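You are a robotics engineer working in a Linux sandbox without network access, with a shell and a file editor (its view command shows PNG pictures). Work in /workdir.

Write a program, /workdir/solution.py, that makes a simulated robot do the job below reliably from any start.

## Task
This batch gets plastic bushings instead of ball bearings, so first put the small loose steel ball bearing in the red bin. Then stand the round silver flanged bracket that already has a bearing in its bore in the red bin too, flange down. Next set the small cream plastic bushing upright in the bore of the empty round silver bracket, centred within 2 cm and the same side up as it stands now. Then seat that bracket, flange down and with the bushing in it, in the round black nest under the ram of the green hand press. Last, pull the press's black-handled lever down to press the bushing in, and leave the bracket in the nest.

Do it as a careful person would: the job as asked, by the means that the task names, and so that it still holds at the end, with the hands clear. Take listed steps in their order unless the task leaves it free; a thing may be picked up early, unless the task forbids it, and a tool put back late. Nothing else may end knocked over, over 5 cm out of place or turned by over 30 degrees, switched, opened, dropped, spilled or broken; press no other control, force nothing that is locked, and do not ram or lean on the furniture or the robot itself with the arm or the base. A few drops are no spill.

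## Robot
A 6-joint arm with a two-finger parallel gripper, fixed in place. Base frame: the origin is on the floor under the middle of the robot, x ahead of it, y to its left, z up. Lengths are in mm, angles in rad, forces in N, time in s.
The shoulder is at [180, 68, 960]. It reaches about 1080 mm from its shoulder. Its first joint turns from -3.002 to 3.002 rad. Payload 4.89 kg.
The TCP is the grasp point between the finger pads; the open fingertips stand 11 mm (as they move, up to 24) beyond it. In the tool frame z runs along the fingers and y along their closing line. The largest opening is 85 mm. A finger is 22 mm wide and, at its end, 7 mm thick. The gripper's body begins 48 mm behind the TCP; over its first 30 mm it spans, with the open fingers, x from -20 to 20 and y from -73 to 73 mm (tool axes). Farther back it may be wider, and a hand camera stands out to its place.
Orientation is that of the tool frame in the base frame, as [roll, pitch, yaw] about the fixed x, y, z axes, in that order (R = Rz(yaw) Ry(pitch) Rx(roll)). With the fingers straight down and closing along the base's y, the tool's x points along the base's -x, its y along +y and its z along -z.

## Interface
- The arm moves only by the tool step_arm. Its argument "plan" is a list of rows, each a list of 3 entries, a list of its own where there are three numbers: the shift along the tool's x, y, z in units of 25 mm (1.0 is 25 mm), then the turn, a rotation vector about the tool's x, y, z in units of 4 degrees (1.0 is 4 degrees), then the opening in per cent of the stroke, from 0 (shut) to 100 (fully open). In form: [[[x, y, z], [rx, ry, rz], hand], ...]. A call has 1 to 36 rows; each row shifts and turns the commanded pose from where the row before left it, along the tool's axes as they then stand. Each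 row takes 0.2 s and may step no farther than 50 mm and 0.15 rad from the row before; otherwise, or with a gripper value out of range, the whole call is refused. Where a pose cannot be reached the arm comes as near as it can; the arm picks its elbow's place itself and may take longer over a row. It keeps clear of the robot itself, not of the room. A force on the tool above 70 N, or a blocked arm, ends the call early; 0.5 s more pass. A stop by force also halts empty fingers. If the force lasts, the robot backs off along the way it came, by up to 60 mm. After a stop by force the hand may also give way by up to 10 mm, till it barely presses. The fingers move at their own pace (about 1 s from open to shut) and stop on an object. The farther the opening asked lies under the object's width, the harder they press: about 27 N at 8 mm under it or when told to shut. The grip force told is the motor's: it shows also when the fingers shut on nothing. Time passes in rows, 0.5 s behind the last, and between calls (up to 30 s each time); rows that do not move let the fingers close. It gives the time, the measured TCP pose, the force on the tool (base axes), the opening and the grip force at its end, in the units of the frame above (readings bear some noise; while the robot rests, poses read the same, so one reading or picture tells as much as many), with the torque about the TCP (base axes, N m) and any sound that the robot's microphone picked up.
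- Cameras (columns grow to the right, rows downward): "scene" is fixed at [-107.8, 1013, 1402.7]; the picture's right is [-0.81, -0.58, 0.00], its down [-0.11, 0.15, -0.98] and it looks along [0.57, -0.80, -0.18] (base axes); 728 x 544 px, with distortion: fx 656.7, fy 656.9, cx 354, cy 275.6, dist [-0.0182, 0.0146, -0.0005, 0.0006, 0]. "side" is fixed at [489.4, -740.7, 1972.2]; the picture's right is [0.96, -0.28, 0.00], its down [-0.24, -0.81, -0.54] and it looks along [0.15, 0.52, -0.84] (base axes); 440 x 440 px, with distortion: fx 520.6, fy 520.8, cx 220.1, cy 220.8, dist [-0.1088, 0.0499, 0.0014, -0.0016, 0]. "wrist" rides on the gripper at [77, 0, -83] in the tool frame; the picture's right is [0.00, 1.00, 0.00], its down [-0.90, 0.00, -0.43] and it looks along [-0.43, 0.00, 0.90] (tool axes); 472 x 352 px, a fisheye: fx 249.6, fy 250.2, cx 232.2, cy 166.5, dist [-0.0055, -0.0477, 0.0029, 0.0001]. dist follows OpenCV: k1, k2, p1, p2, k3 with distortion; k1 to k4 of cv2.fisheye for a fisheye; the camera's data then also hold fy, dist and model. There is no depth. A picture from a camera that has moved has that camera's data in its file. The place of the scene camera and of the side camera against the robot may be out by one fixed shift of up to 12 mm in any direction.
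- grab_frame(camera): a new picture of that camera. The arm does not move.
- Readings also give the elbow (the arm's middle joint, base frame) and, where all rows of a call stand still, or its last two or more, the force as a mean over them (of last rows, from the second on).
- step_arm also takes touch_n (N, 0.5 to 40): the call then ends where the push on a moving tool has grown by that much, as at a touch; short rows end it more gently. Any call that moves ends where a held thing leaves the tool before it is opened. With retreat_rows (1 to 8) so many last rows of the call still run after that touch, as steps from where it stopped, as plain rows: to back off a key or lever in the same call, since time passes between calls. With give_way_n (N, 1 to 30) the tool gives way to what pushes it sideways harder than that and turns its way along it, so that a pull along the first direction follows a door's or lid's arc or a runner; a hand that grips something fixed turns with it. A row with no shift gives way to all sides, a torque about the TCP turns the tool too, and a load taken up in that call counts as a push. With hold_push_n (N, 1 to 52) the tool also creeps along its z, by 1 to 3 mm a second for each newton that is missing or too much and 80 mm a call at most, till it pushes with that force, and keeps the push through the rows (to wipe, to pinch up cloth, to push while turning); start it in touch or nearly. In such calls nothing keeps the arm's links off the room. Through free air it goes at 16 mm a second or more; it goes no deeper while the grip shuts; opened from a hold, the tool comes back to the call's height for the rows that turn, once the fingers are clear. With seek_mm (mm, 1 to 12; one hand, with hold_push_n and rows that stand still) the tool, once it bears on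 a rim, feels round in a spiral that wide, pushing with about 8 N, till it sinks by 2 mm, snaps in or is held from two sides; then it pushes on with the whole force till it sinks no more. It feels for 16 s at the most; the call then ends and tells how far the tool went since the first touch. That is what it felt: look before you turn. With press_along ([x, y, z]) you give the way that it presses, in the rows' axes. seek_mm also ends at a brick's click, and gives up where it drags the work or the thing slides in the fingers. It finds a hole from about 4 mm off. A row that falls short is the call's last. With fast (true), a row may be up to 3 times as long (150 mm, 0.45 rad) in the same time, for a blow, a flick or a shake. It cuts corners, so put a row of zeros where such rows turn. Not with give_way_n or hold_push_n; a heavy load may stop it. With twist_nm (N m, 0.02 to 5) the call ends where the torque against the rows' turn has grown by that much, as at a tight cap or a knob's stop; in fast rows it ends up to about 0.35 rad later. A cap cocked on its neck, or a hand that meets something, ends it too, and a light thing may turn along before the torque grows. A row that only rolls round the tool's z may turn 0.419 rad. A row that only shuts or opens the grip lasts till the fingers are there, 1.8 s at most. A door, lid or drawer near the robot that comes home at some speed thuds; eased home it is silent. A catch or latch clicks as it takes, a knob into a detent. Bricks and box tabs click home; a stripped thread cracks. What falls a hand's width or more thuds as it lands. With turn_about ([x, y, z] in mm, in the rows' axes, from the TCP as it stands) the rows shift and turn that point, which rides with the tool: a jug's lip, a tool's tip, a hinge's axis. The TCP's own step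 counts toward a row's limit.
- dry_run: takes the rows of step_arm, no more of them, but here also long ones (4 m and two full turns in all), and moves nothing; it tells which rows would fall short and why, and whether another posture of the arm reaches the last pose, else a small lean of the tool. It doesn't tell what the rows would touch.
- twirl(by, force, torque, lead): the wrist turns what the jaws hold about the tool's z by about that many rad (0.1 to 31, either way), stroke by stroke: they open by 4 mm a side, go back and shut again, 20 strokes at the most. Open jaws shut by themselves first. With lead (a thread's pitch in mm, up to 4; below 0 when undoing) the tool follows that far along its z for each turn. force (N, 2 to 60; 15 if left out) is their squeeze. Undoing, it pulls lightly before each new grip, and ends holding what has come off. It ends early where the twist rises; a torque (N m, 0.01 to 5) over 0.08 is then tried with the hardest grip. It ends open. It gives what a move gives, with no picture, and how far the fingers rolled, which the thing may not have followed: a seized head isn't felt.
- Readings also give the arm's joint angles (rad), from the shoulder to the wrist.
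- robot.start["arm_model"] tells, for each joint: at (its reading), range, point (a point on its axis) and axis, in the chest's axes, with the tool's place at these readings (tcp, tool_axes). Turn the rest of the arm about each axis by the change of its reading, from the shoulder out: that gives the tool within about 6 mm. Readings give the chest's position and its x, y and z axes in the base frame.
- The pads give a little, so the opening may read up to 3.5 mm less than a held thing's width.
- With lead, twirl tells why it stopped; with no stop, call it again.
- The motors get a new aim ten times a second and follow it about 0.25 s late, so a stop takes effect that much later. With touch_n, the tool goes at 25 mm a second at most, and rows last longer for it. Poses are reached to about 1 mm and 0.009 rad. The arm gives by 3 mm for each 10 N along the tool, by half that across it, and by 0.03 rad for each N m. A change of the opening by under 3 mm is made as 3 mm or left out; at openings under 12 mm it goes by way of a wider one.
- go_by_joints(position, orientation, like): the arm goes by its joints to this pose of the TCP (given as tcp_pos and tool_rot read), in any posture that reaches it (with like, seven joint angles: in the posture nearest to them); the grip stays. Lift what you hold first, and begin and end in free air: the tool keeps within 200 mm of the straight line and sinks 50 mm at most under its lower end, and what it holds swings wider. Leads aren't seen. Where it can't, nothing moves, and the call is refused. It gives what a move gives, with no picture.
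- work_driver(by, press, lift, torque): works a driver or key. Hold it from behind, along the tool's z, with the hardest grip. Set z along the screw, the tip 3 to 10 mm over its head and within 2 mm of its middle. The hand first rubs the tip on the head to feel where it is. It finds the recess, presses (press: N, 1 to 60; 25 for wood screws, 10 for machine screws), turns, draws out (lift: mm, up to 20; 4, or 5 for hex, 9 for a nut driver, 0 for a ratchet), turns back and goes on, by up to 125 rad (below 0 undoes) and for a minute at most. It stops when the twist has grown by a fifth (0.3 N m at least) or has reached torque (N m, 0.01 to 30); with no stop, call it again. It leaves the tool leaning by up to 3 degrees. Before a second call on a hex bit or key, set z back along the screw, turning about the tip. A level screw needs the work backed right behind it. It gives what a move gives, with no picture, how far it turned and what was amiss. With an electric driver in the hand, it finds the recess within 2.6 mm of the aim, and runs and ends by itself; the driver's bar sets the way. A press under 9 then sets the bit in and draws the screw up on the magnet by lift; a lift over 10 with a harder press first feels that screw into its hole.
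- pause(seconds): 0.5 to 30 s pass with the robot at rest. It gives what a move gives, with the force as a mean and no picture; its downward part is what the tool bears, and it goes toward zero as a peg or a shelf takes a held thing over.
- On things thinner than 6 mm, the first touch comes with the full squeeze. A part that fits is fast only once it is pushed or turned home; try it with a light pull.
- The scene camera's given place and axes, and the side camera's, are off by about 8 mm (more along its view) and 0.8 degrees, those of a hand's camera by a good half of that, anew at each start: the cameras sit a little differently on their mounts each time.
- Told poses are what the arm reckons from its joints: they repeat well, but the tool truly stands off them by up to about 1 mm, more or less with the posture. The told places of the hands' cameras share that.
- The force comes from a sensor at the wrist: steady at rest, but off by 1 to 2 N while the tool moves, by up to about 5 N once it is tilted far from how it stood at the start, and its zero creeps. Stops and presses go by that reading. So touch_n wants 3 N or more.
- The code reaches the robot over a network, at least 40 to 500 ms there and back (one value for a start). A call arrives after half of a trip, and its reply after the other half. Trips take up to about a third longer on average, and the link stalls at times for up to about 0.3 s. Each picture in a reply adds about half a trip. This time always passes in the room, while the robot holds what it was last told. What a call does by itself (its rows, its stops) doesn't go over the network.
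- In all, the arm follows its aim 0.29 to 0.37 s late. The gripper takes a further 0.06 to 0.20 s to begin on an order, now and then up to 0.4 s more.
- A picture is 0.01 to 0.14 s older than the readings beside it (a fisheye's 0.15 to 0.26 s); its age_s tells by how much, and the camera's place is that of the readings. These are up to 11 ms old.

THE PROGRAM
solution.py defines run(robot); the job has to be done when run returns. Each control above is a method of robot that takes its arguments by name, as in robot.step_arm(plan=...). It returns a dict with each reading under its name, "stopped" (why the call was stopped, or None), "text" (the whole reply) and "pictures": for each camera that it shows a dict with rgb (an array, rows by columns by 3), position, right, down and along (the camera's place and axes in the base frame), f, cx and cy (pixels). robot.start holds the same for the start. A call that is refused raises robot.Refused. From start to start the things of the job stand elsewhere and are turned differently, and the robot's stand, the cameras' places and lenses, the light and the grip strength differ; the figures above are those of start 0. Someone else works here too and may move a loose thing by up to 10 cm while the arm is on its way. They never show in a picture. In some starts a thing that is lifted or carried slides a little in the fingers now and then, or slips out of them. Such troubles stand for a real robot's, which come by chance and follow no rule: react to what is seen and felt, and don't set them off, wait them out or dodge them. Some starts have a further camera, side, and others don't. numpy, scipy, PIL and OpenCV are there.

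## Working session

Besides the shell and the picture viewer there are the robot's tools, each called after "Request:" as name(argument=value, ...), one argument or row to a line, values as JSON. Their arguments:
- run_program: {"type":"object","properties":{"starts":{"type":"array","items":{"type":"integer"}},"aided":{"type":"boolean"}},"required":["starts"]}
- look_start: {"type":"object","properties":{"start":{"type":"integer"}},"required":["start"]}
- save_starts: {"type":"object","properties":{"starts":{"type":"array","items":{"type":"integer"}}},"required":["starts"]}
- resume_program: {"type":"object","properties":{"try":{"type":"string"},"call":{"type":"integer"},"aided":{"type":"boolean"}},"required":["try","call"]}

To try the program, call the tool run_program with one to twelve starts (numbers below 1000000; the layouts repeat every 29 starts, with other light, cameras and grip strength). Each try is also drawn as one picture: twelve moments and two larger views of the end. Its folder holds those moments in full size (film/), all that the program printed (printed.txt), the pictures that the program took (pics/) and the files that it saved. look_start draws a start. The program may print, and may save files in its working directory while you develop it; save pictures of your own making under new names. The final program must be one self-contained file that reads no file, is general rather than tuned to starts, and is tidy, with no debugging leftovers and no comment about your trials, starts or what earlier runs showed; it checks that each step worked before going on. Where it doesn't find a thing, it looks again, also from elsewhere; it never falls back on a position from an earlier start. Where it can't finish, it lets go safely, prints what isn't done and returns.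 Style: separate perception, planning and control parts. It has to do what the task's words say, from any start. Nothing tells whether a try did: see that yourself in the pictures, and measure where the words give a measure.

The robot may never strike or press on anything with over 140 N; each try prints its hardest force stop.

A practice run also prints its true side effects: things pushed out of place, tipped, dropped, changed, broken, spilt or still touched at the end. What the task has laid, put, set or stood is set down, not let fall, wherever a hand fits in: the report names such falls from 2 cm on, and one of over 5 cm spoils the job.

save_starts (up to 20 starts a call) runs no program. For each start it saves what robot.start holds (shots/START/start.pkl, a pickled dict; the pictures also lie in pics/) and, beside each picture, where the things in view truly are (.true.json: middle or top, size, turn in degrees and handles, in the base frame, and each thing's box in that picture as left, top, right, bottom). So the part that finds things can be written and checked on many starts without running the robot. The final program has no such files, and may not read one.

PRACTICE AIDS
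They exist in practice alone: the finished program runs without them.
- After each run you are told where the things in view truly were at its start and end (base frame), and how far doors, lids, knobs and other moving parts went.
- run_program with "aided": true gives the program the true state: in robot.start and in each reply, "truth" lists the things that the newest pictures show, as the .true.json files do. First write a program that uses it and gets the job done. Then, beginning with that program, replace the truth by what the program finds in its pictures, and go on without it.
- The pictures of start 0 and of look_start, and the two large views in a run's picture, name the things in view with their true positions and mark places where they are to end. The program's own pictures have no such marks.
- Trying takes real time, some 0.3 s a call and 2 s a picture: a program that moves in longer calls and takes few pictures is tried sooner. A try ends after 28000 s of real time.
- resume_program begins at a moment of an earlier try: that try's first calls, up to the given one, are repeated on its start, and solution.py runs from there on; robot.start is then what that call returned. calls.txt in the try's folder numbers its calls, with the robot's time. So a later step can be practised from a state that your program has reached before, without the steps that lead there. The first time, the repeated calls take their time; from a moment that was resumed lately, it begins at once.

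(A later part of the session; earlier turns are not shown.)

```bash
cd /workdir && ls && wc -l src/*.py && cat build.sh
```

```text
S.npy
build.sh
cal_1.npy
cal_11.npy
cal_19.npy
cal_29.npy
cal_6.npy
cal_8.npy
cals.pkl
dev.py
ed.py
explib.py
fing.py
fing2.py
lg.py
mont.py
pd.py
pics
pm.py
probe.py
replay.py
runs
sfm.py
shots
slips.py
solution.py
src
src_bak1
src_bak2
src_bak3
src_bak4
start0
stats.py
summ.py
t_bin.py
t_bins.py
t_binseq.py
t_cal.py
t_cls.py
t_drop.py
t_eval.py
t_feat.py
t_feat2.py
t_feat3.py
t_feat4.py
t_feat5.py
t_feat6.py
t_feat7.py
t_lever.py
t_lie.py
t_near.py
t_ov.py
t_parts.py
t_plan.py
t_press.py
t_rep.py
t_rings.py
t_set.py
t_show.py
t_tmp.py
t_top.py
tl.py
tp.py
v
v1.py
wm.py
   280 src/a_geometry.py
   609 src/b_perception.py
    33 src/b_stub.py
   520 src/c_planning.py
   591 src/d_control.py
    55 src/z_dev.py
    32 src/z_drop.py
     4 src/z_stub.py
    21 src/z_topple.py
  2145 total
#!/bin/bash
# build.sh stub | dev | final
cd /workdir/src
case $1 in
 stub) F="a_geometry.py b_stub.py c_planning.py d_control.py z_stub.py";;
 dev) F="a_geometry.py b_perception.py c_planning.py d_control.py z_dev.py";;
 *) F="a_geometry.py b_perception.py c_planning.py d_control.py";;
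esac
python - $F <<'P'
import sys
open('../solution.py','w').write('\n\n\n'.join(open(f).read().strip('\n') for f in sys.argv[1:])+'\n')
P
cd ..; python -c "import solution" && wc -l solution.py
```

```bash
cd /workdir && cat src/a_geometry.py && cat src/z_topple.py src/z_dev.py
```

```text
"""Change a hand press station over from ball bearings to plastic bushings.

The loose bearing and the loaded bracket go in the red bin, the bushing goes in the empty
bracket, that bracket goes in the press's nest, and the lever is pulled.

The file has four parts: shapes, perception, planning and control. Lengths are in mm and angles
in rad, in the robot's base frame. The press's own frame has its origin on the floor under the
nest, its first axis pointing into the bench and its second axis to the left.
"""
from contextlib import suppress
from dataclasses import dataclass, field, replace
from itertools import product

import cv2
import numpy as np
from scipy.optimize import least_squares
from scipy.spatial.transform import Rotation


class Trouble(Exception):
    """A step cannot go on as planned."""
    attempts_used = 1


class NotFound(Trouble):
    """A thing has been looked for everywhere."""
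    attempts_used = 4


class OutOfReach(Trouble):
    """The arm has no free way to a place."""


class Blocked(Trouble):
    """The arm was stopped on its way."""


class Undone(Trouble):
    """What the step before has done no longer holds."""


# ======================================================================================
# Shapes
# ======================================================================================

DEG = np.pi / 180
UP = np.array([0.0, 0.0, 1.0])

STROKE = 85.0

BENCH_Z = 750.0
BENCH_DEPTH = (-90.0, 280.0)
BENCH_LENGTH = (-480.0, 915.0)
RAIL_FOOT = (-90.0, 630.0)     # depth and height of the lower edge of the bench's front rail
PRESS_BASE_Z = 785.0
NEST_Z, NEST_RADIUS, NEST_RIM = 800.0, 48.0, 6.0
LEVER_PIVOT = np.array([30.0, -55.0, 1100.0])
LEVER_LEAN, LEVER_TRAVEL = 10 * DEG, 100 * DEG
HANDLE_REACH, HANDLE_RADIUS = 236.0, 14.0
BIN_OUTER, BIN_BODY, BIN_INNER = np.array([[106.0, 76.0], [100.0, 70.0], [95.0, 65.0]])
BIN_FLOOR_Z, BIN_RIM_Z = 754.0, 825.0
TAPE_RADIUS, TAPE_HOLE, TAPE_TOP_Z = 52.0, 38.0, 846.0
BOSS_HEIGHT, BORE_FLOOR = 16.0, 4.0

# Fixed things in the press's frame: spans along its three axes, and the corner radius.
PRESS_BLOCKS = [
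    ((-80, 160), (-80, 80), (BENCH_Z, PRESS_BASE_Z), 5),      # base
    ((-70, -54), (-70, -54), (PRESS_BASE_Z, 795), 8),         # bolt
    ((-70, -54), (54, 70), (PRESS_BASE_Z, 795), 8),           # bolt
    ((-48, 48), (-48, 48), (PRESS_BASE_Z, NEST_Z), 48),       # nest
    ((78, 134), (-28, 28), (PRESS_BASE_Z, 842), 28),          # collar
    ((87, 125), (-19, 19), (842, 1216), 19),                  # column
    ((-11, 11), (-11, 11), (855, 1196), 11),                  # ram
    ((-32, 152), (-34, 34), (1050, 1152), 5),                 # head
    ((8, 52), (-70, -30), (1078, 1122), 0),                   # lever hub
]
LEVER_BLOCKS = [
    ((22, 58), (-62, -48), (1100, 1210), 0),
    ((40, 76), (-62, -48), (1210, 1300), 0),
    ((50, 98), (-70, -40), (1300, 1406), 0),
]
SHELF_BLOCKS = [
    ((115, 900), (-460, 765), (1248, 1288), 0),               # board
    ((115, 900), (700, 765), (1198, 1250), 0),                # side beam
    ((115, 900), (-460, -395), (1198, 1250), 0),              # side beam
    ((180, 900), (-450, 740), (1288, 1490), 0),               # instruments
    ((156, 210), (660, 715), (BENCH_Z, 1250), 0),             # leg
    ((156, 210), (-410, -355), (BENCH_Z, 1250), 0),           # leg
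    ((345, 900), (-900, 1400), (BENCH_Z, 800), 0),            # goods on the conveyor
]


@dataclass(frozen=True)
class Kind:
    """A kind of loose part, and how the fingers take it."""
    label: str
    discs: tuple         # its shape from the foot up: the radius, bottom and top of each disc
    widths: tuple        # the range of openings that mean it is held
    opening: float       # opening of the fingers around it
    tip_height: float    # height of the fingertips over its foot
    upright: bool = True

    @property
    def radius(self):
        return self.discs[0][0]

    @property
    def height(self):
        return self.discs[-1][2]

    @property
    def fallen(self):
        """The same part while it is not known to be upright; then it is taken by its rim."""
        width = 2 * self.radius
        return replace(self, widths=(width - 5, width + 2), opening=width + 14, upright=False)

    def bulk(self):
        """The radii and heights of posts that take up its room."""
        if not self.upright:
            return [(self.radius + 4, 2 * self.radius)]
        return [(self.radius, 8.0), (min(self.radius, 16.0), self.height)]


BRACKET = (24.0, 0.0, 4.0), (14.7, 4.0, BOSS_HEIGHT)
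BEARING = Kind("ball bearing", ((11.0, 0.0, 8.0),), (18.5, 24.0), 34.0, 2.0)
LOADED = Kind("loaded bracket", (*BRACKET, (11.0, 16.0, 22.0)), (25.5, 33.5), 42.0, 5.3)
BUSHING = Kind("bushing", ((10.0, 0.0, 6.0), (8.2, 6.0, 16.0)), (16.0, 22.0), 32.0, 8.0)
EMPTY = Kind("empty bracket", (*BRACKET, (11.0, 16.0, 16.0)), (25.5, 33.5), 42.0, 6.0)
FITTED = Kind("bracket with the bushing", (*BRACKET, (8.2, 16.0, 20.0)), (25.5, 33.5), 42.0, 5.5)
KINDS = (BEARING, LOADED, BUSHING, EMPTY)


def unit(vectors):
    return vectors / np.maximum(np.linalg.norm(vectors, axis=-1, keepdims=True), 1e-9)


def limited(vector, length):
    return unit(vector) * min(np.linalg.norm(vector), length)


def wrap(angle):
    return (angle + np.pi) % (2 * np.pi) - np.pi


def circle(count):
    """Points around the level unit circle."""
    angles = np.arange(count) * 2 * np.pi / count
    return np.column_stack([np.cos(angles), np.sin(angles), np.zeros(count)])


def turn_z(angle):
    return Rotation.from_rotvec(angle * UP).as_matrix()


@dataclass
class Frame:
    """A place and a turn on the floor plan; heights are those of the base frame."""
    x: float
    y: float
    yaw: float

    @property
    def origin(self):
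        return np.array([self.x, self.y, 0.0])

    def to_base(self, points):
        return np.asarray(points, float) @ turn_z(self.yaw).T + self.origin

    def to_local(self, points):
        return (np.asarray(points, float) - self.origin) @ turn_z(self.yaw)


@dataclass
class Scene:
    """What is known of the work place. Parts are kept as the middle of their foot."""
    press: Frame = None
    bin: Frame = None
    tape: Frame = None
    parts: dict = field(default_factory=dict)


def over_bench(press, points, margins=(0, 0)):
    """Whether points lie over the bench, with its depth widened at the front and the back."""
    u, v, _ = np.moveaxis(press.to_local(points), -1, 0)
    return ((u > BENCH_DEPTH[0] - margins[0]) & (u < BENCH_DEPTH[1] + margins[1])
            & (v > BENCH_LENGTH[0]) & (v < BENCH_LENGTH[1]))


def in_bin(scene, points):
    if not scene.bin:
        return np.zeros(np.shape(points)[:-1], bool)
    return (np.abs(scene.bin.to_local(points)[..., :2]) < BIN_INNER).all(-1)


def resting_height(scene, points):
    """The height of what a part would stand on at these places."""
    u, v, _ = np.moveaxis(scene.press.to_local(points), -1, 0)
    (front, back), (_, side), *_ = PRESS_BLOCKS[0]
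    on_base = (u > front) & (u < back) & (np.abs(v) < side)
    return np.select([np.hypot(u, v) < NEST_RADIUS, on_base, in_bin(scene, points)],
                     [NEST_Z, PRESS_BASE_Z, BIN_FLOOR_Z], BENCH_Z)


def fingertip_reach(opening):
    """How far the fingertips stand beyond the TCP; the fingers swing on parallel links."""
    return np.sqrt(57.15 ** 2 - (opening / 2 - 5.7) ** 2) - 33.25


def hand_spheres(opening):
    """Spheres [x, y, z, radius] that fill the hand, in the tool's frame."""
    gap, tip = opening / 2, fingertip_reach(opening)
    side = [(x, gap + 3.5, tip - back, 3.5)
            for x in (-8, -2.7, 2.7, 8) for back in (3.2, 8, 14, 20, 27, 34)]
    side += [(0, gap + 6.5, tip - back, 7) for back in (14, 22, 31)]
    knuckle = np.linspace((gap + 7.5, tip - 47), (12.7, -82), 4)
    side += [(x, y, z, 8) for x in (-12, 0, 12) for y, z in knuckle]
    link = np.linspace((gap + 26, tip - 50), (55 + 0.11 * opening, -66 - 0.3 * opening), 6)
    side += [(x, y, z, 7.5) for x in (-7, 7) for y, z in [*link, (gap + 17, tip - 48)]]
    side += [(0, 16, -63, 16), (0, 28, -82, 16), (-45, 8, -97, 12), (-45, 8, -116, 12),
             (83, 5, -102, 20), (25, 10, -108, 12), (10, 25, -108, 12), (-10, 25, -108, 12)]
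    middle = [(55, 0, -120, 12)] + [(0, 0, z, 40) for z in (-125, -150, -175, -200)]
    return np.vstack([side, np.array(side) * [1, -1, 1, 1], middle])


def placed_blocks(frame, blocks):
    """Upright blocks as rows of [middle, half sizes, corner radius, yaw]."""
    rows = []
    for *spans, corner in blocks:
        spans = np.array(spans, float)
        rows.append([*frame.to_base(spans.mean(1)), *np.ptp(spans, axis=1) / 2, corner, frame.yaw])
    return rows


def post(place, radius, bottom, top):
    return [place[0], place[1], (bottom + top) / 2, radius, radius, (top - bottom) / 2, radius, 0]


def obstacles(scene, without=(), lever=True):
    """Everything that stands on or over the bench, but for the parts named."""
    rows = placed_blocks(scene.press, PRESS_BLOCKS + SHELF_BLOCKS + LEVER_BLOCKS * lever)
    if scene.bin:
        (long, wide), (inner_long, inner_wide) = BIN_OUTER, BIN_INNER
        height = (BENCH_Z, BIN_RIM_Z)
        rows += placed_blocks(scene.bin, [
            ((-long, long), (inner_wide, wide), height, 0),
            ((-long, long), (-wide, -inner_wide), height, 0),
            ((inner_long, long), (-wide, wide), height, 0),
            ((-long, -inner_long), (-wide, wide), height, 0)])
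    if scene.tape:
        rows.append(post(scene.tape.origin, TAPE_RADIUS + 3, BENCH_Z, TAPE_TOP_Z))
    for kind, foot in scene.parts.items():
        if kind not in without:
            rows += [post(foot, radius, foot[2], foot[2] + top) for radius, top in kind.bulk()]
    return np.array(rows)


def bin_leeway(scene):
    """The room that the bin could take up, were it pushed aside."""
    long, wide = BIN_OUTER + 100
    return placed_blocks(scene.bin, [((-long, long), (-wide, wide), (BENCH_Z, BIN_RIM_Z), 100)])


def distance_to_blocks(centres, radii, blocks, horizon=60.0):
    """The least gap between each set of spheres and the blocks, counted up to a horizon."""
    gaps = np.full(centres.shape[:2], horizon)
    for x, y, z, half_x, half_y, half_z, corner, yaw in blocks:
        over = np.abs(centres[..., 2] - z) - half_z
        near = over - radii < gaps
        cos, sin = np.cos(yaw), np.sin(yaw)
        dx, dy, over = centres[..., 0][near] - x, centres[..., 1][near] - y, over[near]
        along = np.abs(cos * dx + sin * dy) - half_x + corner
        across = np.abs(cos * dy - sin * dx) - half_y + corner
        beside = (np.hypot(np.maximum(along, 0), np.maximum(across, 0))
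                  + np.minimum(np.maximum(along, across), 0) - corner)
        gap = (np.hypot(np.maximum(beside, 0), np.maximum(over, 0))
               + np.minimum(np.maximum(beside, over), 0))
        gaps[near] = np.minimum(gaps[near], gap - np.broadcast_to(radii, near.shape)[near])
    return gaps.min(1)


_take=Worker.take; _done=set()
def _topple(job,kind,grasp):
    _take(job,kind,grasp); arm,pl,sc=job.arm,job.planner,job.scene
    if kind in _done: return
    _done.add(kind); rng=np.random.default_rng(int(abs(arm.robot.start['pictures']['wrist']['f'])*1e4)+int(kind.height))
    if kind is BEARING or rng.random()>0.8: return
    where=rng.choice({LOADED:['bin','bin','bench'],BUSHING:['bench'],FITTED:['press','press','bench']}[kind])
    for n in range(200):
        if where=='bin': spot=sc.bin.to_base([rng.uniform(-70,70),rng.uniform(-45,45),rng.uniform(850,880)])
        elif where=='press': spot=sc.press.to_base([rng.uniform(-40,20),rng.uniform(10,65),rng.uniform(835,850)])
        else: spot=pl.bench_place(job.hold,arm.pose)[:3]*[1,1,0]+[*rng.uniform(-15,15,2),rng.uniform(795,820)]
        turn=rng.uniform(50,90)*rng.choice([-1,1]) if where!='press' else 0
        if kind is BUSHING and rng.random()<0.35: turn=0
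        pose=make_pose(spot,rng.uniform(-np.pi,np.pi),job.hold.tilt+turn*DEG)
        if pl.room(pose,job.spheres(),obstacles(sc),floor=0.)[0]>10 and abs(pose[4])<65*DEG:
            try: job.travel(pose); break
            except OutOfReach: pass
    else: return
    arm.gripped=0.; arm.set_opening(60); arm.follow([backed_off(arm.pose,12)]); arm.set_opening(0); say('FORCED',kind.label,where,round(turn))
    raise Trouble('forced drop')
Worker.take=_topple
import pickle, sys
NAMES=dict(zip((*KINDS,FITTED),('ball bearing','loaded bearing bracket','drive coupling','bearing bracket','bearing bracket')))
TRUTH={}; LOG=[]; NPIC=[0]; JOB=[]; NOTES=[]
def say(*a): NOTES.append(' '.join(map(str,(len(LOG),*a))))
def note(r):
    seen=set()
    for t in r.get('truth',[]):
        n=t['name']+('_top' if 'top' in t else '')
        if n in seen or ('moves' in t and 'ball' in n): n+='_2'
        seen.add(n); TRUTH[n]=t
def stack():
    f=sys._getframe(2); out=[]
    while f and f.f_code.co_name!='run':
        if f.f_code.co_name[0]!='<': out.append(f.f_code.co_name)
        f=f.f_back
    return '/'.join(out[::-1])
class Spy:
    def __init__(s,r): s.r=r; s.start=r.start; s.Refused=r.Refused; note(r.start); pickle.dump(r.start,open('start.pkl','wb'))
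    def step_arm(s,**k):
        r=s.r.step_arm(**k); note(r); LOG.append(({**{a:b for a,b in r.items() if a not in('text','pictures')},'where':stack()},len(k['plan']),k.get('touch_n')))
        if r['stopped'] and 'as much as' not in r['stopped']: say('STOP',stack(),r['stopped'][:60],r['tcp_pos'])
        return r
    def grab_frame(s,**k):
        r=s.r.grab_frame(**k); note(r); j=JOB[0]; a=j.arm
        pickle.dump(dict(pic=r['pictures']['wrist'],position=a.position,axes=a.axes,width=a.width,tag=stack(),truth=dict(TRUTH),call=len(LOG),held=j.load_spheres(),used=j.eyes.mount,
             now=[t['name'] for t in r.get('truth',[])]),open('p%02d.pkl'%NPIC[0],'wb')); NPIC[0]+=1
        return r
NAMES.update({k.fallen:v for k,v in NAMES.items()})
def miss(kind,foot):
    t=TRUTH.get(NAMES[kind]); return None if not t else np.round(foot[:2]-t['centre'][:2],1).tolist()+([('TILT',t['tilt'])] if t['tilt']>3 else [])
def hook(cls,name,after):
    f=getattr(cls,name)
    def g(s,*a,**k):
        r=f(s,*a,**k); after(s,r,*a); return r
    g.__code__=g.__code__.replace(co_name='<hook>'); setattr(cls,name,g)
hook(Worker,'__init__',lambda s,r,*a:JOB.append(s))
hook(Eyes,'sightings',lambda s,r,v,p,reach:say('p%d'%(NPIC[0]-1),'sight',reach,[(x.kind().label[:3],round(x.score,2),miss(x.kind(),x.foot),np.round(list(x.evidence.values()),1).tolist()[-2:] if reach<30 else '') for x in r]))
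hook(Worker,'feel_down',lambda s,r,*a:say('touch',s.hold.kind.label,round(r,1)))
hook(Worker,'take',lambda s,r,k,g:say('took',k.label,s.arm.width,'tilt',round(g[4]/DEG)))
def _lie(s,r,views,kind,place,reach):
    t=TRUTH.get(NAMES[kind],{}); say('p%d'%(NPIC[0]-1),'LIE',kind.label,len(views),reach,r and (round(r.lean/DEG),round(float(r.score),2),miss(kind,r.place)),'true',t.get('tilt'),t and s.scene.press.to_local(t['centre']).round(),t and bool(in_bin(s.scene,t['centre'])))
hook(Eyes,'lie',_lie)
hook(Planner,'turning_grasp',lambda s,r,k,l:l.lean>0 and say('TURN',r[1] and (round(r[0][4]/DEG),round(r[1].tilt/DEG),round(r[1].lean/DEG))))
hook(Planner,'nudge',lambda s,r,k:say('NUDGE',k.label,(r[0][:3]+tool_axes(r[0])[:,2]*23.6-s.scene.parts[k]).round(),'tilt',round(r[0][4]/DEG),'shift',r[1].round()))
hook(Worker,'grip',lambda s,r,h:h.kind.upright or say('rim grip',s.arm.width))
def _st(s,r):
    n=TRUTH.get('line press nest_top')
    say('press',s.scene.press,n and (np.round(s.scene.press.origin[:2]-n['top'][:2],1),round(wrap(s.scene.press.yaw-(n['yaw']+90)*DEG)/DEG,2)),'mount',np.round(s.mount[:3],1),np.round(s.mount[3:]/DEG,2),'tape',s.scene.tape and s.scene.press.to_local(s.scene.tape.origin).round())
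hook(Eyes,'measure_station',_st)
hook(Job,'recover',lambda s,r,t,c:say('TROUBLE',t))
hook(Job,'check_handle',lambda s,r:say('handle',s.arm.width,s.arm.reading['ft_force'],TRUTH.get('line press lever',{}).get('now')))
_run=run
def run(robot):
    try: _run(Spy(robot))
    finally: pickle.dump(LOG,open('log.pkl','wb')); open('notes.txt','w').write('\n'.join(NOTES)+'\n')
```

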